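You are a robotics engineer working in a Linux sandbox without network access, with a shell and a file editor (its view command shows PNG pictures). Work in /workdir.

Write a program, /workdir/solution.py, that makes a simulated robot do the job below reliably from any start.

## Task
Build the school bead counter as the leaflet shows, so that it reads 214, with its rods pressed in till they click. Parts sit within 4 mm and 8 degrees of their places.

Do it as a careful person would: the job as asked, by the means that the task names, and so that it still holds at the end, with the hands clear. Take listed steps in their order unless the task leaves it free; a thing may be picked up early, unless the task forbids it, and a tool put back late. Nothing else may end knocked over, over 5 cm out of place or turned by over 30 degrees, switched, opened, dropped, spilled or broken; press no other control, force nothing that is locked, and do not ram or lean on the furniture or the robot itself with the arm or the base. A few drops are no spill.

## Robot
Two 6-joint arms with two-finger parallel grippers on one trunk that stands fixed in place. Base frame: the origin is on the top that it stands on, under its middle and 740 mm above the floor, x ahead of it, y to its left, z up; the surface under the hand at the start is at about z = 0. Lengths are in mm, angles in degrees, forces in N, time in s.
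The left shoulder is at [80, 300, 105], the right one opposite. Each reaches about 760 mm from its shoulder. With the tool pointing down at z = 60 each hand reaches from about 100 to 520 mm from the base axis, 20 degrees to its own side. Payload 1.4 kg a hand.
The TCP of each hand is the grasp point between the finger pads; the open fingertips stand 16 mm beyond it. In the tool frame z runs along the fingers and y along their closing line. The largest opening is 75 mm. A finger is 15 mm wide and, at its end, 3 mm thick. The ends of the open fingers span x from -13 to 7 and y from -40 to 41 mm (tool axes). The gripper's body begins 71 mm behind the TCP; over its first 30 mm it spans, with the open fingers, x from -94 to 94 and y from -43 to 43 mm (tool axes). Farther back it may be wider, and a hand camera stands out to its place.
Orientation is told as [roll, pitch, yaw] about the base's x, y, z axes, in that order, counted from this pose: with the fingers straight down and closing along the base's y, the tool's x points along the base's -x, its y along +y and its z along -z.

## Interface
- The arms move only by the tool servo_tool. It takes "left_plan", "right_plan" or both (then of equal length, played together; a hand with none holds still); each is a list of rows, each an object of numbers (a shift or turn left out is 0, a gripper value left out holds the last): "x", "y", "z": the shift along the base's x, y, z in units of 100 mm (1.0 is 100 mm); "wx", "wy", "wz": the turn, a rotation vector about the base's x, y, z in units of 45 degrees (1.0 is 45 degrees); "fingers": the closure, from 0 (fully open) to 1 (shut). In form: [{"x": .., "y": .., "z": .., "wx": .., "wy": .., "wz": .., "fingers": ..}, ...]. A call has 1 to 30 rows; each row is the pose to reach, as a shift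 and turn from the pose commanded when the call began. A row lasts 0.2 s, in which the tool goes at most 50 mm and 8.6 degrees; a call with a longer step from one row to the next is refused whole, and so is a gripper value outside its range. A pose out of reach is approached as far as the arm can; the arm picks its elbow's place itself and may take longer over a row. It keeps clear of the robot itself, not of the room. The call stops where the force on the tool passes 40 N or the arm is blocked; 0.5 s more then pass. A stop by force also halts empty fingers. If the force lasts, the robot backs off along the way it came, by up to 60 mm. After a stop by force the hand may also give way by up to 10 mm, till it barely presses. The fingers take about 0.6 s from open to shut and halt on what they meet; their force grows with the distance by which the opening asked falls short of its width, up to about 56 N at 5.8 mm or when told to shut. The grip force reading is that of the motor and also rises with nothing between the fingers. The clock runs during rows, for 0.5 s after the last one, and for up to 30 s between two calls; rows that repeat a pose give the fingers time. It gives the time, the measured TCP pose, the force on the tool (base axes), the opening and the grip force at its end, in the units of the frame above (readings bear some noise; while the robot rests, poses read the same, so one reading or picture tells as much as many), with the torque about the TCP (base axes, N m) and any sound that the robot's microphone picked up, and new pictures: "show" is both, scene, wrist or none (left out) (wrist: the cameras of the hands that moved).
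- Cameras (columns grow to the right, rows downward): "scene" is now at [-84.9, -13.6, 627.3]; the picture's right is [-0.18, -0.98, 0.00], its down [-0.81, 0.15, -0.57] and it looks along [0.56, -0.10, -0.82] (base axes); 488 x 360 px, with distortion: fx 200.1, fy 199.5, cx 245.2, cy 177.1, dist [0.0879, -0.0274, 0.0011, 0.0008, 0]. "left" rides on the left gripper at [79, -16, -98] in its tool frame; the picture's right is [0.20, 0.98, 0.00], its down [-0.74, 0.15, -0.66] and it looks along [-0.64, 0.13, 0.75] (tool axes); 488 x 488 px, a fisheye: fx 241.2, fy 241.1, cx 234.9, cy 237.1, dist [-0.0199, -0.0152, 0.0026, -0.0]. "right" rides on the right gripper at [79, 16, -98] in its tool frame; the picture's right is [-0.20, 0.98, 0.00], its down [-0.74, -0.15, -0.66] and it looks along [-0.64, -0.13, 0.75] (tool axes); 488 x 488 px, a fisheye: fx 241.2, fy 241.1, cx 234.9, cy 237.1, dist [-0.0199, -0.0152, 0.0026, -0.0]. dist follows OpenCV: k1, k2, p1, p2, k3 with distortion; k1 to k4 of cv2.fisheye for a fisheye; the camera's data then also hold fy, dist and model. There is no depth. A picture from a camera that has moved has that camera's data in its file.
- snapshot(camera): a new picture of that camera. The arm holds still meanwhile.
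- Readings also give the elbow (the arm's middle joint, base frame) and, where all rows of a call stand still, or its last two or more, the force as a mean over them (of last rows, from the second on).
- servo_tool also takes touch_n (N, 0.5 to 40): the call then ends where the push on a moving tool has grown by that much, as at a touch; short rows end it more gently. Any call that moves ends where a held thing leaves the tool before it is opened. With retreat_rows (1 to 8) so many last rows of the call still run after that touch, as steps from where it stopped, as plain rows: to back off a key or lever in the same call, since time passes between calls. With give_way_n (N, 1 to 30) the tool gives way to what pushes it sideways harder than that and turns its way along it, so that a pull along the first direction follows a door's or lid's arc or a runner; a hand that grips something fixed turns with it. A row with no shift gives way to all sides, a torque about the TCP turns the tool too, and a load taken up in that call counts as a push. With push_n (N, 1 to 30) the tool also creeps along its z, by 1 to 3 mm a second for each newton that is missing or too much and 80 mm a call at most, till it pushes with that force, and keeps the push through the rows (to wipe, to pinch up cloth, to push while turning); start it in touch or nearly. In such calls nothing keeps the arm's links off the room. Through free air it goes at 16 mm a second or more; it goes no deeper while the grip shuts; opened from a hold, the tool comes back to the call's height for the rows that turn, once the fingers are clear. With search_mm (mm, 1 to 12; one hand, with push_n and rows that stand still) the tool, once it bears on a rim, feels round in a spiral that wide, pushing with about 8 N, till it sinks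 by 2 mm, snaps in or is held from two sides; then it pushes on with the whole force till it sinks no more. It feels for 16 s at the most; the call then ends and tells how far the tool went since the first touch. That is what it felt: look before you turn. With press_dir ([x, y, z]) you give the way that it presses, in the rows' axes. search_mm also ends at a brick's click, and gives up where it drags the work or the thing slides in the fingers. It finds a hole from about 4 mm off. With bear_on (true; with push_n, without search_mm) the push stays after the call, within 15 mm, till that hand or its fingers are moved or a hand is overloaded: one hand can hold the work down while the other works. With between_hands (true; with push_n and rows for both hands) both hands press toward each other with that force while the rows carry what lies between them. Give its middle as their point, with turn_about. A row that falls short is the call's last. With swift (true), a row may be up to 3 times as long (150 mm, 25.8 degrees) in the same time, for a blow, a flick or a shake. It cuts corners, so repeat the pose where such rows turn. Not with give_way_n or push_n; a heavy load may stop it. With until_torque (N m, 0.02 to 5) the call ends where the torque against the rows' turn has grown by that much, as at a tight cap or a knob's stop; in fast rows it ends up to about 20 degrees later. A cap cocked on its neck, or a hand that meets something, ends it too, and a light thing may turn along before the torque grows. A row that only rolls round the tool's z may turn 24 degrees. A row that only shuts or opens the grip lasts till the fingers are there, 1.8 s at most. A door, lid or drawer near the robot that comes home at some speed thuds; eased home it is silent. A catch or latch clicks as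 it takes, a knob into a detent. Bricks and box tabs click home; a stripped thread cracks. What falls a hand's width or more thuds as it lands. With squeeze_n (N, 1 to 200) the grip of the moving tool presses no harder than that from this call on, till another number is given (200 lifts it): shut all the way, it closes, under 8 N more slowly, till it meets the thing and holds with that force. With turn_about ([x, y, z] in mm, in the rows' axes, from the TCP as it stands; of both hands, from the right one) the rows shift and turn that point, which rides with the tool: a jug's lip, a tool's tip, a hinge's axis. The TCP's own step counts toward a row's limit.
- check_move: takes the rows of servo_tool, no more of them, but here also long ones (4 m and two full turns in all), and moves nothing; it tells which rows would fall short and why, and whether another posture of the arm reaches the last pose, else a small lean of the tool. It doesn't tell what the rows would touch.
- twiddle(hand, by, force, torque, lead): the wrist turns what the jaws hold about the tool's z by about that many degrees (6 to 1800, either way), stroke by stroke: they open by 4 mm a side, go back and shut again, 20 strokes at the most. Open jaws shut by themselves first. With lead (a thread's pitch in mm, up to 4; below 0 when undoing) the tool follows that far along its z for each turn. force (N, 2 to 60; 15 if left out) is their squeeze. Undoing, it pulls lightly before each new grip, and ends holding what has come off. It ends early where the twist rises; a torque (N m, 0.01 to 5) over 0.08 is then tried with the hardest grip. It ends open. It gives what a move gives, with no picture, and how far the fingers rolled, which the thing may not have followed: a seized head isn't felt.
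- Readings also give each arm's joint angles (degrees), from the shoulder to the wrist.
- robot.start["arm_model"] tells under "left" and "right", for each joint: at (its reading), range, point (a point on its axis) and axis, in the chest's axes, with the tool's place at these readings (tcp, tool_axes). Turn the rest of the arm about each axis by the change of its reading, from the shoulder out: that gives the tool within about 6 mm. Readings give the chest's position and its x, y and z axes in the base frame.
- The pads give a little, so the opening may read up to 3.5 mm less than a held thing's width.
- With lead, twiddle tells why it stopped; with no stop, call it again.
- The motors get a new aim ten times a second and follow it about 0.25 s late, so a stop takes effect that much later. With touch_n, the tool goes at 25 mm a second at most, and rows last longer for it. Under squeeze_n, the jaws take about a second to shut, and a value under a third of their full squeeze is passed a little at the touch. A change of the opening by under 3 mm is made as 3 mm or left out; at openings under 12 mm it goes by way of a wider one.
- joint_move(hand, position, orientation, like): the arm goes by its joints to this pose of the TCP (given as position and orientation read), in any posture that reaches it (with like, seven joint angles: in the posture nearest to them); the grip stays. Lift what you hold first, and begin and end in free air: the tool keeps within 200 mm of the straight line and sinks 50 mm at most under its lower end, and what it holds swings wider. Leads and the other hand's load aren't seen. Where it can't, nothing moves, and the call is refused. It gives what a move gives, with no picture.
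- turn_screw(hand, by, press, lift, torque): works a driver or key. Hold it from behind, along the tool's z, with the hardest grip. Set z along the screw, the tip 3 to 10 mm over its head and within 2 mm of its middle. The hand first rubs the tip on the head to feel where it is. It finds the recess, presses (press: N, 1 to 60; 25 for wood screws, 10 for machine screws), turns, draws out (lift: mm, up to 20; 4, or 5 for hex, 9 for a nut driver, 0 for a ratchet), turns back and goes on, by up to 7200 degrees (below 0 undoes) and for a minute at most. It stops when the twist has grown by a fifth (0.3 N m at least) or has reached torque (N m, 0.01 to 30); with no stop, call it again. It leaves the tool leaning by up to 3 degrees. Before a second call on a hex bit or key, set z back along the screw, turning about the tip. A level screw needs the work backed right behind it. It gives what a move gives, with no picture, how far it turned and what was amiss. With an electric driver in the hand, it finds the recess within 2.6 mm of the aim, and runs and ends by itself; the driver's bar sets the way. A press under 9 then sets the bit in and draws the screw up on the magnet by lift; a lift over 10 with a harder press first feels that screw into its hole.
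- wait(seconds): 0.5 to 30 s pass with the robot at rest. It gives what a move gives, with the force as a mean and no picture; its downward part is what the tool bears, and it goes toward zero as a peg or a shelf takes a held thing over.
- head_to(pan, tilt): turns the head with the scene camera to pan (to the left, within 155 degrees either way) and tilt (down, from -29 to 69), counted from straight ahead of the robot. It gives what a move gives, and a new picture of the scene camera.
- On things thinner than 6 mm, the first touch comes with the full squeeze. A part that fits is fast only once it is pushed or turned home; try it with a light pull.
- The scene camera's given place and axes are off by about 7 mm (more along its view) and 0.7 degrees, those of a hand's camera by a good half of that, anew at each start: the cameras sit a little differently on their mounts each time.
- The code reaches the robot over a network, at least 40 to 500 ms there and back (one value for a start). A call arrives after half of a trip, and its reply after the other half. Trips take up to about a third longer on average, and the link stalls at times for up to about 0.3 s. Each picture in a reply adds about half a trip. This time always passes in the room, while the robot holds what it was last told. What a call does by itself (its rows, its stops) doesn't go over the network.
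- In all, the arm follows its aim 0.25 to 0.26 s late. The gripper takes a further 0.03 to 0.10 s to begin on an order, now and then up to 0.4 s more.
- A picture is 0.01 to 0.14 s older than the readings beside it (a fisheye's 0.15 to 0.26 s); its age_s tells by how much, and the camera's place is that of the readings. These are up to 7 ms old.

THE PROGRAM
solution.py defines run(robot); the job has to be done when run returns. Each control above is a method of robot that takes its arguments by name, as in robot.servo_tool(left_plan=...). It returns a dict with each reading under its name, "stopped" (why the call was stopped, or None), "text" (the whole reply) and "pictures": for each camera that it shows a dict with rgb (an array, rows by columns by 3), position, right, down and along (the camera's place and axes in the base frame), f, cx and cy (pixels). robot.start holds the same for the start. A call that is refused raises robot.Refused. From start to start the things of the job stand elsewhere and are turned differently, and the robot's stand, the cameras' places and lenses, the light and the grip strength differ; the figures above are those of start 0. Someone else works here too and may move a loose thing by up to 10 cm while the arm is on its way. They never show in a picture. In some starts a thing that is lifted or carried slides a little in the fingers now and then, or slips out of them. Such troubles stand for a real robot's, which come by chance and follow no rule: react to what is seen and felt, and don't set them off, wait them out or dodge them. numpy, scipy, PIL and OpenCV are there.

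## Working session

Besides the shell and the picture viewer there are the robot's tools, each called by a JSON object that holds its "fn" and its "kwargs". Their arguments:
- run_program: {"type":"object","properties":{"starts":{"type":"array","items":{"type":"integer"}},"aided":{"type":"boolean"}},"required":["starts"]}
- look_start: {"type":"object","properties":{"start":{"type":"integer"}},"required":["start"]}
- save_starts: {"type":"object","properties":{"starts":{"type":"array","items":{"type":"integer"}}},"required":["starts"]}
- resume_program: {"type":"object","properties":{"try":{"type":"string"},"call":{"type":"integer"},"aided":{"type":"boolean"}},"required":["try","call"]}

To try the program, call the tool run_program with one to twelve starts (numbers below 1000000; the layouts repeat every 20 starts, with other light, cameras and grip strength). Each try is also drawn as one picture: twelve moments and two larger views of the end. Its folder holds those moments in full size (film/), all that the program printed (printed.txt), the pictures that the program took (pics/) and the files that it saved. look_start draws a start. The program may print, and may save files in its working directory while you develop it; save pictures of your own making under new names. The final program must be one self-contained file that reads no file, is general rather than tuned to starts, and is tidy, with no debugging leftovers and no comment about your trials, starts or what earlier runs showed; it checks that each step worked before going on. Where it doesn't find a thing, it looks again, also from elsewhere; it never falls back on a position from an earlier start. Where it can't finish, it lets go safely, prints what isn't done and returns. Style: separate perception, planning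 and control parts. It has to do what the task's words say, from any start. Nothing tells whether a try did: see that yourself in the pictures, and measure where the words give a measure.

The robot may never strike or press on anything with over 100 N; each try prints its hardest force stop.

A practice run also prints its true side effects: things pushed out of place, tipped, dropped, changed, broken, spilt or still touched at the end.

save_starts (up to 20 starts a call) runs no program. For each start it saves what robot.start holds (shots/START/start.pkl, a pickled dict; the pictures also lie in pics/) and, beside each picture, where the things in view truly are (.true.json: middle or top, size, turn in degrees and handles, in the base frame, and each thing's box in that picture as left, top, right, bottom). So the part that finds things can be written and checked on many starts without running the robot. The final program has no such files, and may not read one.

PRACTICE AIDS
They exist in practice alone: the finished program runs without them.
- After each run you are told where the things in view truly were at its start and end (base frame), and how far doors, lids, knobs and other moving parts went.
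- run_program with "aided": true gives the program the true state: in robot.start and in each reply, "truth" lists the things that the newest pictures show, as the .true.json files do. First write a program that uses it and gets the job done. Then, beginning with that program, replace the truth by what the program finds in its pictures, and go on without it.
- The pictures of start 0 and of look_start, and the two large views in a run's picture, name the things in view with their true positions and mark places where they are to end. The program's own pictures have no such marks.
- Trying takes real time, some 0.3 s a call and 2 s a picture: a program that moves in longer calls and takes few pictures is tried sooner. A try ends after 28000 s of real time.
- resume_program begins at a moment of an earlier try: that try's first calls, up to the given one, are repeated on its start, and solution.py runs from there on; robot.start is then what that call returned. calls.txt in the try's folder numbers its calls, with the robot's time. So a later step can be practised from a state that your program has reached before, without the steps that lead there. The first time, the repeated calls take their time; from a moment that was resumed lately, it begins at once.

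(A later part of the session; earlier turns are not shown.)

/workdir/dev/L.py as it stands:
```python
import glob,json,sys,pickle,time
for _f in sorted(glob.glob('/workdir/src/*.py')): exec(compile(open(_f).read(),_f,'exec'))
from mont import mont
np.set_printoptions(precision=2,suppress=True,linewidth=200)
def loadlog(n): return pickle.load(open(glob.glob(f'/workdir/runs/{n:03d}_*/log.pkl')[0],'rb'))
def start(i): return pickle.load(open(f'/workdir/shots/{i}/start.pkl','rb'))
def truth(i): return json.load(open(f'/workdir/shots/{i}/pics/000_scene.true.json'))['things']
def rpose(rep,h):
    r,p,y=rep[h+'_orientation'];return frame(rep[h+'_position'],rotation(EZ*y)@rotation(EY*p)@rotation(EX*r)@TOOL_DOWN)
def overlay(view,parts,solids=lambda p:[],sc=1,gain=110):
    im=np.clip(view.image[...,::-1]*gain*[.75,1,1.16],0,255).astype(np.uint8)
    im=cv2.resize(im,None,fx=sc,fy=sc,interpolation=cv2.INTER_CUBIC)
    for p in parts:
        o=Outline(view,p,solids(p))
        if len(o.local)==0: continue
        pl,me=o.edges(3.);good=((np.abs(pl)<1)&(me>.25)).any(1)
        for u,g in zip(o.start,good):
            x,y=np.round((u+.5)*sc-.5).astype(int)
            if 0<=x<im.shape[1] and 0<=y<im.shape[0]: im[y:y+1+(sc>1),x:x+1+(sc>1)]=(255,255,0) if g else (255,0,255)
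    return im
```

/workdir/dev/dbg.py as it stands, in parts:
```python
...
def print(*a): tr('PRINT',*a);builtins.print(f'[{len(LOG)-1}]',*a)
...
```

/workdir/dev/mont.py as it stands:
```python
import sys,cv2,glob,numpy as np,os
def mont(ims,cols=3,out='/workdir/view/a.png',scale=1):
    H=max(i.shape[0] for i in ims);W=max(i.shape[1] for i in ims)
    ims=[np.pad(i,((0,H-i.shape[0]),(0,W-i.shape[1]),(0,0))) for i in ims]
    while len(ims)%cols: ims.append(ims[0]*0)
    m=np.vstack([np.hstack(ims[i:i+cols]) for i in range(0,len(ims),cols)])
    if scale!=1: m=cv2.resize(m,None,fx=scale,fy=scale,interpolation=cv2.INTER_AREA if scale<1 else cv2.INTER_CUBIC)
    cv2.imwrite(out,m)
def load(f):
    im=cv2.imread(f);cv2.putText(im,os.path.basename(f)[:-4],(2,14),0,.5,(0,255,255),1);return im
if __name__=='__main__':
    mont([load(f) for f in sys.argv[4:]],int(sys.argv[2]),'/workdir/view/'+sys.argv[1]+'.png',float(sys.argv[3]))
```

```bash
cd /workdir/runs && awk '/yellow bead$/{f=1} f' 009_start3/trace.txt | head -52 | cut -c1-230
```

```text
[148 231s] == threading a yellow bead
[148 231s] PICK yellow bead r [191. 199.  23.] L20 d-30 m21 o 50
[151 240s] look bt99 Y88 G99 G99 G99 G99 | Y [194.6 202.8  10.5] e[ 9.6  2.8 -0.5] sense -5.0
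[154 243s] look bt99 Y83 G99 G99 G90 G86 | Y [194.5 202.8  10.5] e[ 9.5  2.8 -0.5] sense -5.0
[158 248s] grasped 32.3 [-1.   0.  12.6] [-19.8   0.  -53.8]
[158 248s] stance r [241. -51. 178.] L21 d4 m17
[161 255s] look B99 bt99 r95 r94 r87 Y*67 G99 G98 G98 | B [244.6 -45.2  15. ] e[10.6  1.8  0. ] | Y [244.7 -43.9 195.1] e[12.7  3.1 -1.9] held [ 1.  -0.1  0.3  0.  -0.3 -0. ] sense -5.0
[165 258s] look B99 bt99 r92 r94 r87 Y*63 G99 G98 G98 | B [244.5 -45.   15. ] e[10.5  2.   0. ] | Y [245.7 -46.6 171.7] e[12.7  3.4 -2.3] held [ 0.9 -0.1  0.5 -0.  -0.1  0. ] sense -5.0
[169 264s] push 0 rest [ 2.6  2.8 12.6] F [-0.7  0.1  4.1] w 32.3
[170 266s] push 0 rest [-0.5 -0.8  4.9] F [ 0.6  0.3 -0.1] w 32.3
[170 266s] MISSED excess 1.4
[172 267s] look B99 bt99 r88 r92 r90 Y*59 G99 G98 G99 | B [244.5 -45.   15. ] e[10.5  2.   0. ] | Y [243.9 -47.7 173.4] e[12.9  3.3 -1.6] held [ 0.8  0.   0.7  0.  -0.1 -0. ] sense -5.0
[180 276s] push 0 rest [ 2.2  1.9 13.2] F [-0.6  0.4  5.7] w 32.3
[181 278s] push 0 rest [-0.  -0.8  1.7] F [ 0.2 -1.3 -0.2] w 32.3
[181 278s] MISSED excess 0.8
[184 280s] look B99 bt99 r95 r94 r89 Y*59 G99 G99 G99 | B [244.5 -45.   15. ] e[10.5  2.   0. ] | Y [244.1 -47.9 170.7] e[12.1  3.1 -1.3] held [ 0.5  0.1  0.5  0.  -0.1 -0. ] sense -5.0
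[191 289s] push 0 rest [ 2.   2.7 13. ] F [ 0.6 -0.9  5.8] w 32.3
[192 290s] push 0 rest [-1.4 -0.  -0.2] F [-0.3 -0.6  0.4] w 32.3
[192 290s] MISSED excess 1.0
[194 291s] look B99 bt99 r96 r92 r88 Y*59 G99 G98 G99 | B [244.6 -44.7  15. ] e[10.6  2.3  0. ] | Y [243.4 -45.6 172. ] e[12.4  2.4 -1. ] held [ 0.6  0.   0.6 -0.  -0.1  0. ] sense -5.0
[201 299s] unsettled [-0.1  0.7  0.8] 0.1 F [1.3 0.3 0.9]
[202 301s] push 0 rest [ 1.9  2.8 13.8] F [-0.8 -0.8  6.5] w 32.3
[203 303s] push 0 rest [-0.4 -0.1  0.2] F [-0.7 -0.6  0.1] w 32.3
[203 303s] MISSED excess 0.2
[205 304s] look B99 bt99 r95 r91 r89 Y*59 G99 G99 G95 | B [245.2 -42.9  15. ] e[11.2  4.1  0. ] | Y [244.5 -44.1 173.5] e[12.5  3.9 -0.5] held [ 0.2  0.   0.2 -0.   0.   0. ] sense -5.0
[213 313s] push 0 rest [ 3.   3.9 13.5] F [-1.3 -2.   6.4] w 32.3
[214 315s] push 0 rest [-0.2 -0.6 -1.8] F [-0.6 -0.5 -1.8] w 32.3
[214 315s] MISSED excess 0.5
[217 317s] look B99 bt99 r95 r94 r87 Y*59 G99 G98 G98 | B [245.3 -42.2  15. ] e[11.3  4.8  0. ] | Y [245.7 -43.9 173.4] e[12.7  5.1 -0.6] held [ 0.3  0.   0.3 -0.  -0.1  0. ] sense -5.0
[225 326s] push 0 rest [ 3.   2.9 14.3] F [-0.1 -0.3  6. ] w 32.3
[226 328s] push 0 rest [0.9 0.4 1.8] F [-0.5 -0.9 -1.3] w 32.3
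[226 328s] MISSED excess -0.2
[226 328s] PRINT threading a yellow bead: the yellow bead doesn't go in
[228 331s] stance r [244. -46. 178.] L20 d5 m17
[230 332s] look B99 bt99 r95 r87 r86 Y*67 G99 G98 G98 | B [245.5 -42.1  15. ] e[11.5  4.9  0. ] | Y [246.2 -43.  193.5] e[13.2  5.  -0.5] held [-0.1  0.  -0.1  0.   0.1 -0. ] sense -5.0
[235 337s] look B99 bt99 r93 r94 r85 Y*59 G99 G98 G98 | B [245.4 -42.2  15. ] e[11.4  4.8  0. ] | Y [245.7 -44.2 173.8] e[12.7  4.8 -0.2] held [-0.1  0.  -0.  -0.   0.1  0. ] sense -5.0
[237 341s] push 0 rest [ 2.9  3.2 13.6] F [ 0.  -0.9  7.3] w 32.3
[238 342s] push 0 rest [-0.6 -1.6 -0.6] F [-0.1 -0.4 -0.6] w 32.3
[238 342s] MISSED excess 0.5
[240 343s] look B99 bt99 r95 r94 r88 Y*67 G99 G99 G98 | B [245.3 -42.   15. ] e[11.3  5.   0. ] | Y [245.6 -43.7 172.6] e[12.6  5.3 -0.4] held [ 0.3  0.   0.2 -0.   0.   0. ] sense -5.0
[247 351s] unsettled [-0.5  0.9 -0.8] 0.2 F [1.6 1.6 0.4]
[248 353s] push 0 rest [ 3.5  3.6 14. ] F [-0.5 -0.1  6.5] w 32.3
[249 355s] push 0 rest [-0.1 -1.1  0.5] F [ 0.7 -0.3  0. ] w 32.3
[249 355s] MISSED excess 0.1
[250 355s] look B99 bt99 r95 r94 r89 Y*59 G99 G98 G95 | B [245.4 -42.1  15. ] e[11.4  4.9  0. ] | Y [244.6 -44.6 172.7] e[12.6  5.4 -0.3] held [ 0.1  0.   0.1 -0.   0.1  0. ] sense -5.0
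[255 362s] push 0 rest [0.2 0.8 1.2] F [0.7 0.3 1.4] w 32.3
[256 364s] push 0 rest [-1.4  2.1  1.4] F [0.1 0.  0.8] w 32.3
[260 368s] look B99 bt99 r93 r92 r78 Y99 G99 G98 G98 | B [245.9 -37.4  15. ] e[11.9  9.6  0. ] | Y [245.9 -37.3  36.5] e[12.9  9.7 -0.5] sense -5.0
[260 368s] == threading a green bead
[260 368s] PICK green bead r [243. 134.  23.] L20 d-2 m38 o 50
[263 377s] look bt96 G99 G99 G96 G99 | G [245.1 138.2  10.5] e[ 4.1 10.2 -0.5] sense -5.0
[265 379s] look bt98 G98 G84 G89 G72 | G [245.  138.2  10.5] e[ 4.  10.2 -0.5] sense -5.0
```

```bash
cd /workdir/runs && awk '/== setting/{f=1} f' 009_start12/trace.txt | head -40 | cut -c1-250
```

```text
[270 406s] == setting the rail on
[270 406s] PICK rail r [ 262. -320.   22.] L20 d97 m16 o 50
[273 415s] look B99 rt91 H99 RL!30 RL97 r90 r94 R74 R94 G92 G99 | RL [ 261.4 -359.3    9. ] e[-2.6 10.7 -4. ] sense 2.0
[275 417s] look B92 rt91 H99 RL86 r99 R99 G99 | RL [ 260.6 -358.6    9. ] e[-3.4 11.4 -4. ] sense 2.0
[277 420s] grasped 25.3 [46.4  0.  -3.6] [-19.4   0.  -53.9]
[277 420s] stance r [ 233. -144.  181.] L20 d-20 m16
[281 431s] look B99 bt99 rt99 H99 RL*89 Y86 | B [ 191.  -161.2   15. ] e[-4.   6.8  0. ] | RL [ 191.6 -161.9  194.3] e[ 2.6  9.1 -1.7] held [-1.7 -0.3 -1.7  0.6  1.   0.3] sense 2.0
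[283 432s] look B99 bt99 rt88 H99 RL*99 | B [ 190.9 -161.3   15. ] e[-4.1  6.7  0. ] | RL [ 191.  -161.6  176.6] e[ 2.   8.4 -0.4] held [-1.3 -0.1 -2.6  0.3  1.   0.4] sense 2.0
[285 435s] push 0 rest [-1.   0.9  9.9] F [-0.7 -0.8  7.8] w 25.3
[286 437s] push 0 rest [-0.1  1.4 -0.6] F [ 0.4  0.4 -0.8] w 25.3
[286 437s] MISSED excess 2.4
[288 438s] look B99 bt99 rt77 H99 RL*96 | B [ 190.9 -161.4   15. ] e[-4.1  6.6  0. ] | RL [ 190.5 -160.5  176.7] e[1.5 8.5 0.7] held [-0.1 -0.1 -1.   0.1  2.9 -0.1] sense 2.0
[292 442s] push 0 rest [-0.8  0.1 10.7] F [ 0.1 -0.6  6.5] w 25.3
[293 444s] push 0 rest [-0.2  0.2 -0.9] F [-1.2  0.2 -1.4] w 25.3
[293 444s] MISSED excess 1.8
[294 444s] look B99 bt99 rt77 H95 RL*92 | B [ 191.  -161.4   15. ] e[-4.   6.6  0. ] | RL [ 190.7 -161.1  177. ] e[1.7 8.9 1. ] held [-0.8  0.  -1.5  0.1  3.3  0.1] sense 2.0
[298 448s] push 0 rest [ 1.   0.8 11.1] F [ 0.3 -0.7  7.6] w 25.3
[299 450s] push 0 rest [ 0.6  0.1 -1.3] F [ 0.3 -0.4 -0.8] w 25.3
[299 450s] MISSED excess 1.3
[301 451s] look B99 bt99 rt96 H89 RL*97 Y86 | B [ 190.9 -161.4   15. ] e[-4.1  6.6  0. ] | RL [ 191.8 -161.6  175.3] e[1.8 8.4 0.3] held [-0.1 -0.5 -0.9 -0.2  2.2 -0.4] sense 2.0
[305 455s] push 0 rest [ 1.4  1.5 10.9] F [-1.3 -1.1  7.9] w 25.3
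[306 457s] push 0 rest [ 0.1  0.3 -2. ] F [ 0.2 -0.1 -0.1] w 25.3
[306 457s] MISSED excess 1.7
[308 458s] look B99 bt99 rt99 H99 RL*99 | B [ 191.  -161.5   15. ] e[-4.   6.5  0. ] | RL [ 190.  -161.1  175.3] e[2.  7.9 0.3] held [-0.4 -0.1 -0.8  0.   2.5  0. ] sense 2.0
[312 462s] push 0 rest [ 1.2  1.4 11.5] F [-0.5 -0.6  6.8] w 25.2
[313 463s] push 0 rest [ 0.5  0.8 -1. ] F [ 0.5 -0.4 -1.5] w 25.2
[313 463s] MISSED excess 1.0
[315 464s] look B99 bt99 H99 RL*94 Y86 | B [ 190.9 -161.6   15. ] e[-4.1  6.4  0. ] | RL [ 191.  -160.4  176.2] e[2.  7.6 0.2] held [-1.  -0.1 -1.  -0.1  2.3  0.1] sense 2.0
[318 468s] push 0 rest [ 1.9  1.3 11.8] F [-0.8 -1.5  7. ] w 25.2
[319 469s] push 0 rest [ 1.3  0.4 -1.6] F [ 0.9  0.  -0.7] w 25.2
[319 469s] MISSED excess 0.8
[319 469s] PRINT setting the rail on: the rail doesn't go in
[321 471s] stance r [ 230. -145.  175.] L34 d-20 m29
[323 472s] look B99 bt99 rt93 H79 RL*96 Y99 | B [ 190.9 -161.6   15. ] e[-4.1  6.4  0. ] | RL [ 191.6 -161.2  200.7] e[2.6 7.8 0.7] held [-1.2 -0.2 -0.8  0.2  2.3 -0.1] sense 2.0
[326 475s] look B99 bt99 H99 RL*99 Y94 | B [ 191.  -161.5   15. ] e[-4.   6.5  0. ] | RL [ 190.5 -162.2  175.2] e[2.5 8.8 1.2] held [-1.2 -0.2 -1.  -0.   2.4  0. ] sense 2.0
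[328 478s] push 0 rest [ 1.9  1.8 11.8] F [-0.6 -1.2  6.7] w 25.2
[329 479s] push 0 rest [ 0.6  0.6 -2.1] F [ 0.7  0.2 -1.2] w 25.2
[329 479s] MISSED excess 0.9
[330 479s] look B99 bt99 H73 RL*96 Y83 | B [ 191.1 -161.6   15. ] e[-3.9  6.4  0. ] | RL [ 192.2 -161.2  174.7] e[3.2 7.8 0.7] held [-1.4 -0.3 -0.7  0.1  2.4 -0. ] sense 2.0
[333 483s] push 0 rest [ 1.8  2.8 12.3] F [-0.4 -0.6  7.4] w 25.3
```

```bash
cd /workdir && R=runs/009_start3; S=runs/009_start12; python3 dev/mont.py a 2 0.8 $R/o161.jpg $R/o165.jpg $S/o281.jpg $S/o283.jpg
```

```text
(no output)
```

View /workdir/view/a.png

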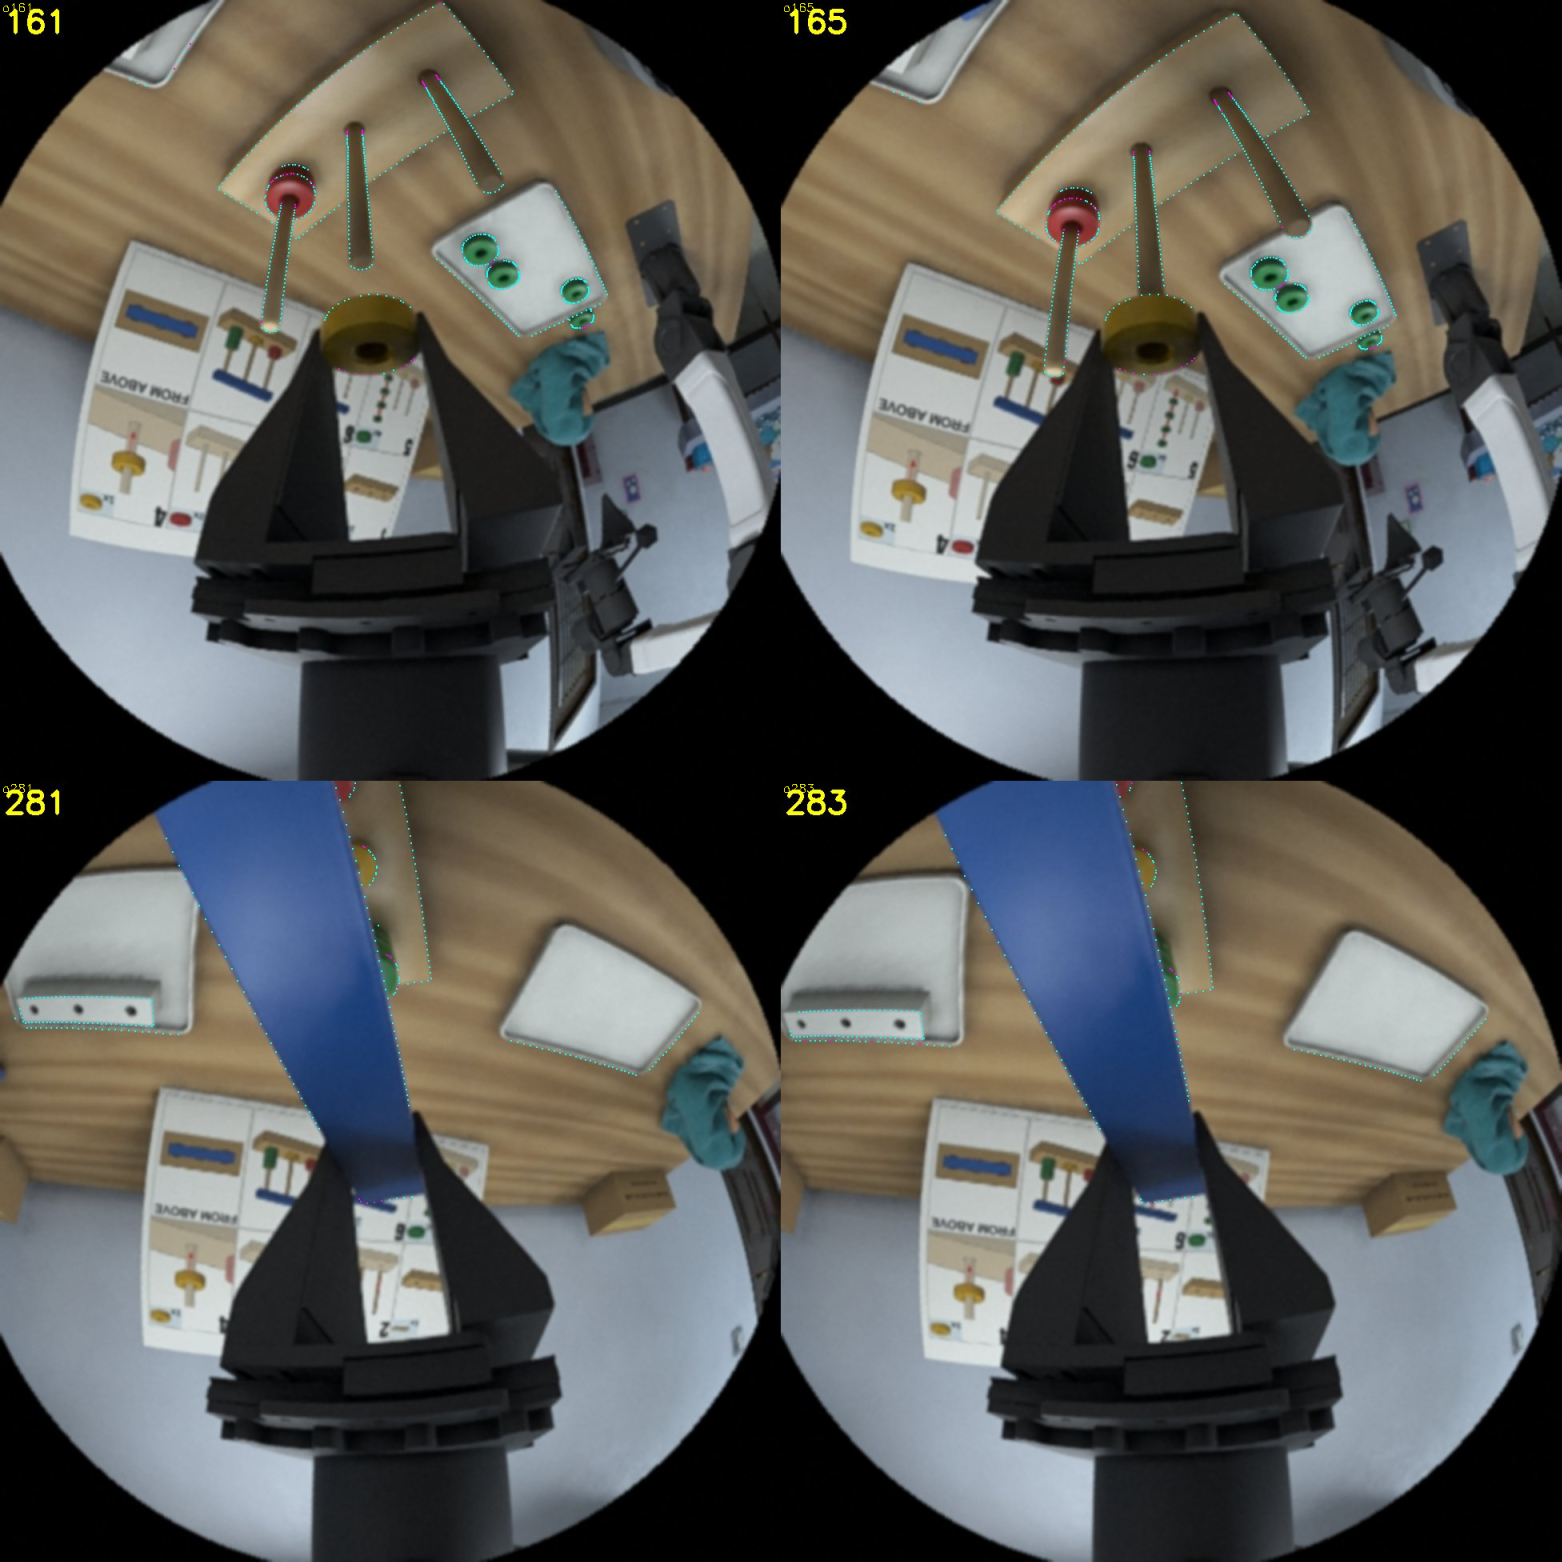

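```bash
cd /workdir/runs && awk '/== threading a green/{f++} f>=1' 009_start3/trace.txt | sed 's/look.*| B/B/' | grep -v "^\S* \S* push 0 rest.*F.*xx" | head -64 | cut -c1-200; grep -c MISSED 009_*/trace.txt 008_*/trace.txt
```

```text
[260 368s] == threading a green bead
[260 368s] PICK green bead r [243. 134.  23.] L20 d-2 m38 o 50
[263 377s] look bt96 G99 G99 G96 G99 | G [245.1 138.2  10.5] e[ 4.1 10.2 -0.5] sense -5.0
[265 379s] look bt98 G98 G84 G89 G72 | G [245.  138.2  10.5] e[ 4.  10.2 -0.5] sense -5.0
[268 383s] grasped 33.1 [-0.4 -0.  12.7] [-20.    0.  -53.7]
[268 383s] stance r [184. -44. 179.] L21 d-4 m17
[271 390s] B [246.1 -37.8  15. ] e[12.1  9.2  0. ] | G [183.4 -39.4 195.7] e[13.4  5.6  0.7] held [-0.3  0.1 -0.3 -0.  -0.1  0. ] sense -5.0
[273 392s] B [246.2 -37.9  15. ] e[12.2  9.1  0. ] | G [185.8 -40.2 173.4] e[13.8  5.8  1.4] held [-0.3  0.1 -0.3 -0.  -0.4  0. ] sense -5.0
[280 400s] unsettled [ 0.7 -0.4  0.5] 0.4 F [ 0.1 -0.2 -0.3]
[281 402s] push 0 rest [ 2.  -0.5  1.7] F [-0.6  0.1 -0.1] w 33.1
[282 404s] push 0 rest [2.3 0.  1. ] F [-1.2  1.1 -0.4] w 33.1
[286 408s] B [245.5 -38.2  15. ] e[11.5  8.8  0. ] | G [186.6 -38.9  36.6] e[12.6  6.1 -0.4] sense -5.0
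[286 408s] == threading a green bead
[286 408s] PICK green bead r [239. 184.  23.] L20 d-38 m20 o 50
[289 417s] look B90 bt99 G88 G99 G94 | G [242.5 186.7  10.5] e[ 1.5 10.7 -0.5] sense -5.0
[293 421s] look bt99 G90 G98 G99 | G [242.3 186.6  10.5] e[ 1.3 10.6 -0.5] sense -5.0
[295 424s] grasped 33.1 [-0.6  0.  13.5] [-19.  -0. -54.]
[295 424s] stance r [184. -45. 180.] L20 d-4 m16
[296 427s] lag 9.3 1.1 [ 0.8  2.8 -8.9] F [-0.4 -1.8 -0.7]
[298 431s] B [245.6 -38.1  15. ] e[11.6  8.9  0. ] | G [186.4 -38.1 199.1] e[13.4  5.9  0.1] held [ 0.4  0.1  0.1 -0.  -0.2  0. ] sense -5.0
[302 435s] B [245.7 -37.9  15. ] e[11.7  9.1  0. ] | G [184.8 -40.6 172.7] e[13.8  6.4 -0.3] held [ 0.3  0.   0.1  0.  -0.4 -0. ] sense -5.0
[309 444s] push 0 rest [ 1.1  3.4 14.5] F [-0.3 -0.5  6.2] w 33.1
[310 446s] push 0 rest [-1.7 -1.4  2.5] F [ 0.2  0.  -0.7] w 33.1
[310 446s] MISSED excess -0.5
[312 447s] B [246.5 -37.9  15. ] e[12.5  9.1  0. ] | G [184.  -40.3 173.8] e[14.   5.7  0.8] held [-0.2 -0.  -0.3  0.  -0.2 -0. ] sense -5.0
[315 452s] push 0 rest [ 2.8  0.2 -1.5] F [-0.7  0.6  1. ] w 33.1
[316 454s] push 0 rest [2.6 0.9 0.4] F [0.3 1.1 0.5] w 33.1
[320 458s] B [247.4 -36.8  15. ] e[13.4 10.2  0. ] | G [187.4 -37.9  49.5] e[13.4  7.1 -0.5] sense -5.0
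[320 458s] == threading a green bead
[320 458s] PICK green bead l [175. 268.  23.] L15 d48 m24 o 50
[324 472s] look bt89 G90 G!37 G88 | G [179.7 269.9  10.5] e[-3.3  8.9 -0.5] sense -5.0
[326 475s] look bt83 G77 G81 | G [179.9 269.6  10.5] e[-3.1  8.6 -0.5] sense -5.0
[330 480s] grasped 32.3 [-0.9  0.  13.4] [-15.1  -0.  -55.3]
[330 480s] stance l [186. -36. 180.] L15 d-5 m12
[333 487s] B [246.2 -36.1  15. ] e[12.2 10.9  0. ] | G [191.  -36.5 193.1] e[2.  3.5 0.1] held [ 0.9  0.   0.3 -0.  -1.   0. ] sense -5.0
[336 491s] B [246.3 -36.4  15. ] e[12.3 10.6  0. ] | G [185.5 -39.  174.5] e[1.5 5.  0.5] held [ 0.8 -0.   0.5 -0.  -1.   0. ] sense -5.0
[339 495s] push 0 rest [-0.1 -3.1 13.9] F [-0.7 -0.7  5.3] w 32.3
[340 497s] push 0 rest [-1.3 -1.   2. ] F [-0.8  0.5 -0.5] w 32.3
[340 497s] MISSED excess 0.1
[342 498s] B [246.5 -36.5  15. ] e[12.5 10.5  0. ] | G [186.9 -41.  174.7] e[1.9 5.  0.7] held [ 0.1 -0.  -0.   0.  -0.6 -0. ] sense -5.0
[344 502s] push 0 rest [ 1.1 -2.  13.4] F [1.2 0.3 8.3] w 32.3
[345 504s] push 0 rest [ 1.2  1.2 -2. ] F [ 0.8  0.6 -0.7] w 32.3
[345 504s] MISSED excess 0.7
[348 506s] B [246.7 -36.7  15. ] e[12.7 10.3  0. ] | G [188.7 -39.9 173.9] e[ 1.7  5.1 -0.1] held [ 0.3 -0.1  0.4 -0.  -0.3  0. ] sense -5.0
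[355 513s] unsettled [0.9 0.  0. ] 0.2 F [ 0.2  0.  -0.1]
[356 515s] push 0 rest [ 0.3 -0.8 13.5] F [-0.2  0.7  6.8] w 32.3
[357 517s] push 0 rest [-0.1  0.7 -2.3] F [-0.4  0.1 -0.3] w 32.3
[357 517s] MISSED excess 0.6
[358 517s] B [246.8 -36.7  15. ] e[12.8 10.3  0. ] | G [187.7 -40.8 171.4] e[1.7 5.2 0.4] held [ 0.4  0.   0.2  0.  -0.1 -0. ] sense -5.0
[360 521s] push 0 rest [ 0.4  0.5 14. ] F [0.  0.4 5.4] w 32.3
[361 523s] push 0 rest [0.9 1.3 2.8] F [-0.4  0.6 -0.4] w 32.3
[361 523s] MISSED excess 0.1
[365 526s] B [246.9 -36.8  15. ] e[12.9 10.2  0. ] | G [187.9 -40.8 172.3] e[1.9 5.2 0.3] held [ 0.1 -0.   0.1  0.  -0.2 -0. ] sense -5.0
[369 532s] push 0 rest [ 0.8 -1.1 13.6] F [-1.  -0.2  6.1] w 32.3
[370 533s] push 0 rest [-0.2  0.5  1.5] F [-1.1  0.4 -0.3] w 32.3
[370 533s] MISSED excess 0.4
[373 535s] B [247.  -36.8  15. ] e[13.  10.2  0. ] | G [187.5 -40.1 170.8] e[ 1.5  4.9 -0.2] held [ 0.2  0.   0.3  0.  -0.1 -0. ] sense -5.0
[380 544s] push 0 rest [ 0.2 -1.7 13.4] F [-1.2  0.7  6.3] w 32.3
[381 546s] push 0 rest [-0.6  0.6 -0.4] F [ 0.4  1.9 -1. ] w 32.3
[381 546s] MISSED excess 0.7
[381 546s] PRINT threading a green bead: the green bead doesn't go in
[383 548s] stance l [187. -37. 179.] L13 d-4 m11
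[385 550s] B [247.4 -36.9  15. ] e[13.4 10.1  0. ] | G [187.4 -40.2 192.7] e[ 2.4  4.8 -0.3] held [ 0.3 -0.   0.4 -0.  -0.1  0. ] sense -5.0
[389 554s] B [247.2 -36.9  15. ] e[13.2 10.1  0. ] | G [188.  -40.4 173.2] e[2.  5.6 0.2] held [ 0.3 -0.   0.4  0.  -0.1 -0. ] sense -5.0
009_start10/trace.txt:0
009_start11/trace.txt:0
009_start12/trace.txt:27
009_start13/trace.txt:0
009_start2/trace.txt:1
009_start3/trace.txt:57
009_start4/trace.txt:1
009_start5/trace.txt:0
009_start6/trace.txt:0
009_start7/trace.txt:1
009_start8/trace.txt:0
009_start9/trace.txt:0
008_start0/trace.txt:0
008_start1/trace.txt:1
008_start14/trace.txt:39
```

```bash
cd /workdir && R=runs/009_start3; python3 dev/mont.py a 2 0.8 $R/o004.jpg $R/o333.jpg $R/o336.jpg $R/o302.jpg; head -8 $R/trace.txt | cut -c1-200; grep -E "^\[(333|336|302) " $R/trace.txt | cut -c1-120
```

```text
[0 0s] == finding the parts
[0 0s] overview [('B', [246.0, -47.0]), ('bt', [223.0, 201.0]), ('R', [126.0, 221.0]), ('R', [195.0, 153.0]), ('Y', [194.0, 201.0]), ('G', [192.0, 262.0]), ('G', [252.0, 177.0]), ('G', [252.0, 130.0])
[4 12s] calibrate True
[4 12s] look f*99 f*93 B99 bt95 R!38 R!38 R99 Y99 G99 G99 G99 G73 sense -3.0
[7 22s] calibrate True
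[7 22s] look B99 bt99 R99 R96 Y90 G99 G98 sense -3.0
[7 22s] == pressing in a rod
[8 22s] overview [('B', [248.0, -44.0]), ('bt', [221.0, 200.0]), ('rt', [239.0, -278.0]), ('RL', [210.0, -260.0]), ('R', [126.0, 218.0]), ('R', [194.0, 152.0]), ('Y', [193.0, 199.0]), ('G', [190.0, 26
[302 435s] look B98 bt99 RL99 r84 r89 r!14 Y99 G99 G*99 G92 | B [245.7 -37.9  15. ] e[11.7  9.1  0. ] | G [184.8 -40.6 1
[333 487s] look B90 bt79 rt!16 rt99 H99 RL89 r!40 r60 r67 Y!5 G*99 | B [246.2 -36.1  15. ] e[12.2 10.9  0. ] | G [191.  
[336 491s] look B87 bt78 rt93 H99 RL99 r!24 r!43 r62 Y!6 G*83 | B [246.3 -36.4  15. ] e[12.3 10.6  0. ] | G [185.5 -39. 
```

View /workdir/view/a.png

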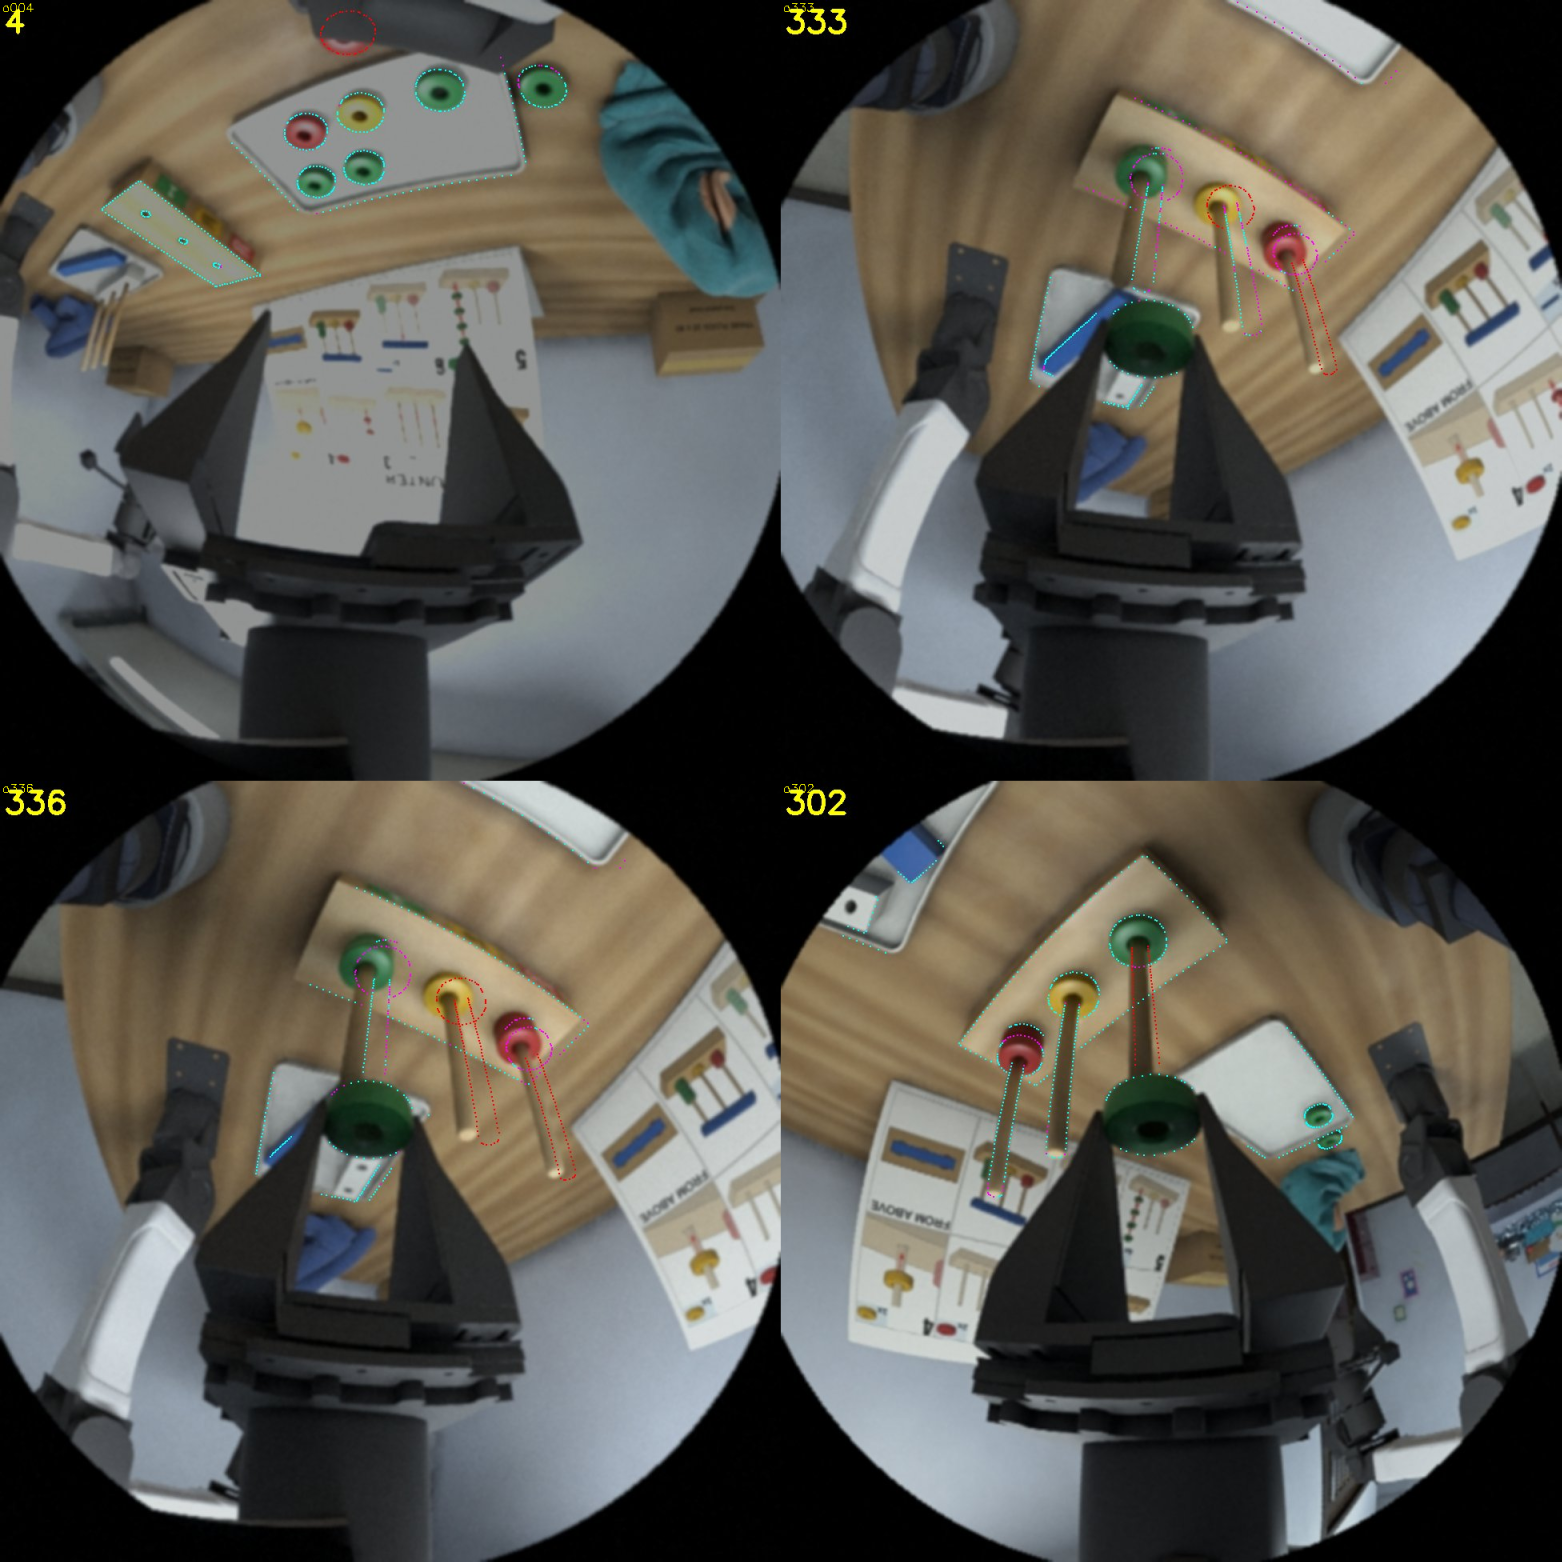

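```bash
cd /workdir && cat > dev/scan.py <<'E'
import re,sys,glob,numpy as np
num=lambda s:np.array(s.split(),float)
for f in sorted(glob.glob(f'/workdir/runs/{sys.argv[1]}*/trace.txt')):
    out=[]
    for l in open(f):
        m=re.search(r'\| B \[(.*?)\] e\[(.*?)\] \| (\w+) \[(.*?)\] e\[(.*?)\] held \[(.*?)\]',l)
        if m:
            rel=num(m[5])-num(m[2]);h=num(m[6])
            if np.abs(h[:3]).max()>2 or np.abs(h[3:]).max()>1.8 or np.hypot(*rel[:2])>2.8: out.append(f"{l.split()[0][1:]}:{m[3]} rel{rel.round(1)} h{h}")
    print(f.split('/')[-2],len(out),*out[:4],sep='\n   ' if out else ' ')
E
python3 dev/scan.py 00[89]; grep -h "HEARD" runs/009*/trace.txt | awk '{print $4,$5,$6}' | sort | uniq -c; grep -h TEXT runs/009*/trace.txt | cut -d' ' -f4- | sed 's/[0-9.]\+/N/g' | sort | uniq -c | sort -rn | head
```

```text
008_start0
   1
   268:RL rel[ 1.2 -0.5  1. ] h[-2.3 -0.  -0.7  0.3  0.3  0.3]
008_start1 0
008_start14
   48
   43:r rel[-2.1 -2.5 -1.7] h[ 1.   0.2  1.1 -0.2  0.6  0. ]
   152:Y rel[ 5.8  2.  -6. ] h[-3.6  0.4  8.4  0.1  7.3 -0. ]
   154:Y rel[ 5.3  1.3 -2.3] h[-2.7  0.3  3.4  0.  -3.3 -0. ]
   156:Y rel[ 6.6  1.5 -7.2] h[-3.3  0.4  7.9  0.1  7.  -0. ]
009_start10
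   2
   252:RL rel[ 2.1  0.5 -1.3] h[-0.5  0.2 -1.5 -0.1 -2.4 -0.1]
   255:RL rel[ 1.6  0.  -0.6] h[-0.5  0.2 -1.6 -0.1 -2.3 -0. ]
009_start11 0
009_start12
   64
   28:r rel[-2.1 -1.8  0.7] h[ 2.6  0.3  2.6 -0.1  1.2  0. ]
   257:G rel[ 2.9  0.9 -0.4] h[ 1.7 -0.1  0.8 -0.   0.1  0. ]
   281:RL rel[ 6.6  2.3 -1.7] h[-1.7 -0.3 -1.7  0.6  1.   0.3]
   283:RL rel[ 6.1  1.7 -0.4] h[-1.3 -0.1 -2.6  0.3  1.   0.4]
009_start13 0
009_start2 0
009_start3
   64
   136:R rel[ 1.7  1.3 -0. ] h[-0.6  0.2  1.9  0.2 15.5 -0.1]
   138:R rel[ 0.3 -0.2  1.2] h[ 0.5  0.   0.5  0.1 13.9 -0.1]
   141:R rel[0.9 0.1 0.6] h[ 0.4  0.1  0.5  0.1 15.1 -0.1]
   271:G rel[ 1.3 -3.6  0.7] h[-0.3  0.1 -0.3 -0.  -0.1  0. ]
009_start4
   3
   131:R rel[ 2.3  1.9 -2.8] h[ 0.  -0.1 -0.2 -0.   0.1  0. ]
   252:G rel[-0.1  1.1  0.9] h[-3.5  0.  -4.3  0.  -0.5 -0. ]
   255:G rel[-0.5  1.   1. ] h[-3.5  0.1 -4.5  0.  -1.1 -0. ]
009_start5 0
009_start6
   2
   21:r rel[ 0.4 -3.7  0.6] h[-0.3  0.2  0.5 -0.1 -0.   0. ]
   23:r rel[-0.7 -2.8  1.3] h[-0.   0.2  0.6  0.1  0.1 -0. ]
009_start7
   6
   119:R rel[ 3.5 -0.2 -1.9] h[-0.5 -0.  -0.5 -0.   0.5  0. ]
   124:R rel[ 3.5  0.1 -2.6] h[-0.4 -0.1 -0.5 -0.   0.4  0. ]
   145:R rel[ 3.5  0.  -2.8] h[-1.1  0.  -0.9  0.   0.4 -0. ]
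   169:Y rel[ 3.7  0.2 -1.7] h[ 0.5 -0.1  0.2 -0.  -0.1  0. ]
009_start8
   3
   135:R rel[ 3.1  0.7 -2.9] h[-0.1 -0.1 -0.7 -0.  -0.3  0. ]
   284:RL rel[ 2.8 -0.9  0.6] h[-0.5  0.1 -0.1  0.1  0.1  0.2]
   288:RL rel[ 2.9 -1.   1.2] h[-0.5  0.  -0.2  0.1  0.3  0.3]
009_start9 0
     36 snap STOP None
    220 ["right hand out of reach, approached as far as the arm can: row N (row N: the arm would meet the robot's body; short by N mm and N degrees)"]
     15 ['the right upper arm leant on something, up to N N']
      6 ['right hand out of reach, approached as far as the arm can: row N (row N: the arm would meet the other arm; short by N mm and N degrees)']
      1 ['the left upper arm leant on something, up to N N']
```

```bash
cd /workdir && grep -E "leant|other arm" runs/00[89]*/trace.txt | cut -c6-150; cat > dev/q.py <<'E'
from L import *
n,s=sys.argv[1],sys.argv[2]
L=pickle.load(open(f'/workdir/runs/{n}_start{s}/log.pkl','rb'))
for i in map(int,sys.argv[3:]):
    name,kw,r=L[i];h='right' if 'right_plan' in kw else 'left'
    print(i,name,h,len(kw.get(h+'_plan',[])),r.get(h+'_position'),r.get(h+'_orientation'),r.get(h+'_joint angles'),r.get(h+'_elbow'))
E
```

```text
008_start14/trace.txt:[392 530s] TEXT ['the right upper arm leant on something, up to 4 N']
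008_start14/trace.txt:[393 530s] TEXT ['the right upper arm leant on something, up to 5 N']
008_start14/trace.txt:[395 533s] TEXT ['the right upper arm leant on something, up to 5 N']
008_start14/trace.txt:[396 534s] TEXT ['the right upper arm leant on something, up to 6 N']
008_start14/trace.txt:[397 535s] TEXT ['the right upper arm leant on something, up to 5 N']
008_start14/trace.txt:[398 535s] TEXT ['the right upper arm leant on something, up to 5 N']
008_start14/trace.txt:[399 536s] TEXT ['the right upper arm leant on something, up to 5 N']
008_start14/trace.txt:[400 537s] TEXT ['the right upper arm leant on something, up to 5 N']
008_start14/trace.txt:[401 538s] TEXT ['the right upper arm leant on something, up to 5 N']
008_start14/trace.txt:[402 540s] TEXT ['the right upper arm leant on something, up to 6 N']
008_start14/trace.txt:[403 542s] TEXT ['the right upper arm leant on something, up to 5 N']
008_start14/trace.txt:[404 542s] TEXT ['the right upper arm leant on something, up to 5 N']
008_start14/trace.txt:[406 545s] TEXT ['the right upper arm leant on something, up to 6 N']
008_start14/trace.txt:[407 546s] TEXT ['the right upper arm leant on something, up to 6 N']
008_start14/trace.txt:[408 547s] TEXT ['the right upper arm leant on something, up to 7 N']
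008_start14/trace.txt:[409 548s] TEXT ['the right upper arm leant on something, up to 7 N']
008_start14/trace.txt:[410 548s] TEXT ['the right upper arm leant on something, up to 6 N']
008_start14/trace.txt:[411 549s] TEXT ['the right upper arm leant on something, up to 6 N']
008_start14/trace.txt:[412 550s] TEXT ['the right upper arm leant on something, up to 7 N']
008_start14/trace.txt:[413 552s] TEXT ['the right upper arm leant on something, up to 8 N']
008_start14/trace.txt:[414 554s] TEXT ['the right upper arm leant on something, up to 6 N']
008_start14/trace.txt:[416 557s] TEXT ['the right upper arm leant on something, up to 6 N']
008_start14/trace.txt:[417 558s] TEXT ['the right upper arm leant on something, up to 6 N']
008_start14/trace.txt:[419 568s] TEXT ['the right upper arm leant on something, up to 6 N']
008_start14/trace.txt:[421 572s] TEXT ['the right upper arm leant on something, up to 5 N']
009_start12/trace.txt:[152 244s] TEXT ['the right upper arm leant on something, up to 7 N']
009_start12/trace.txt:[154 246s] TEXT ['the right upper arm leant on something, up to 6 N']
009_start12/trace.txt:[155 247s] TEXT ['the right upper arm leant on something, up to 7 N']
009_start12/trace.txt:[156 248s] TEXT ['the right upper arm leant on something, up to 6 N']
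009_start12/trace.txt:[163 255s] TEXT ['the right upper arm leant on something, up to 6 N']
009_start12/trace.txt:[244 377s] TEXT ['the right upper arm leant on something, up to 16 N']
009_start12/trace.txt:[246 379s] TEXT ['the right upper arm leant on something, up to 23 N']
009_start12/trace.txt:[247 380s] TEXT ['the right upper arm leant on something, up to 18 N']
009_start12/trace.txt:[248 380s] TEXT ['the right upper arm leant on something, up to 18 N']
009_start12/trace.txt:[250 382s] TEXT ['the right upper arm leant on something, up to 21 N']
009_start12/trace.txt:[251 382s] TEXT ['the right upper arm leant on something, up to 19 N']
009_start12/trace.txt:[252 383s] TEXT ['the right upper arm leant on something, up to 19 N']
009_start12/trace.txt:[253 384s] TEXT ['the right upper arm leant on something, up to 19 N']
009_start12/trace.txt:[254 385s] TEXT ['the right upper arm leant on something, up to 21 N']
009_start12/trace.txt:[255 388s] TEXT ['the right upper arm leant on something, up to 21 N']
009_start3/trace.txt:[127 200s] TEXT ['right hand out of reach, approached as far as the arm can: row 1 (row 1: the arm would meet the other arm;
009_start3/trace.txt:[128 201s] TEXT ['right hand out of reach, approached as far as the arm can: row 1 (row 1: the arm would meet the other arm;
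009_start3/trace.txt:[129 202s] TEXT ['right hand out of reach, approached as far as the arm can: row 1 (row 1: the arm would meet the other arm;
009_start3/trace.txt:[130 203s] TEXT ['right hand out of reach, approached as far as the arm can: row 1 (row 1: the arm would meet the other arm;
009_start3/trace.txt:[131 204s] TEXT ['right hand out of reach, approached as far as the arm can: row 1 (row 1: the arm would meet the other arm;
009_start3/trace.txt:[132 205s] TEXT ['right hand out of reach, approached as far as the arm can: row 1 (row 1: the arm would meet the other arm;
009_start3/trace.txt:[133 206s] TEXT ['the left upper arm leant on something, up to 7 N']
```

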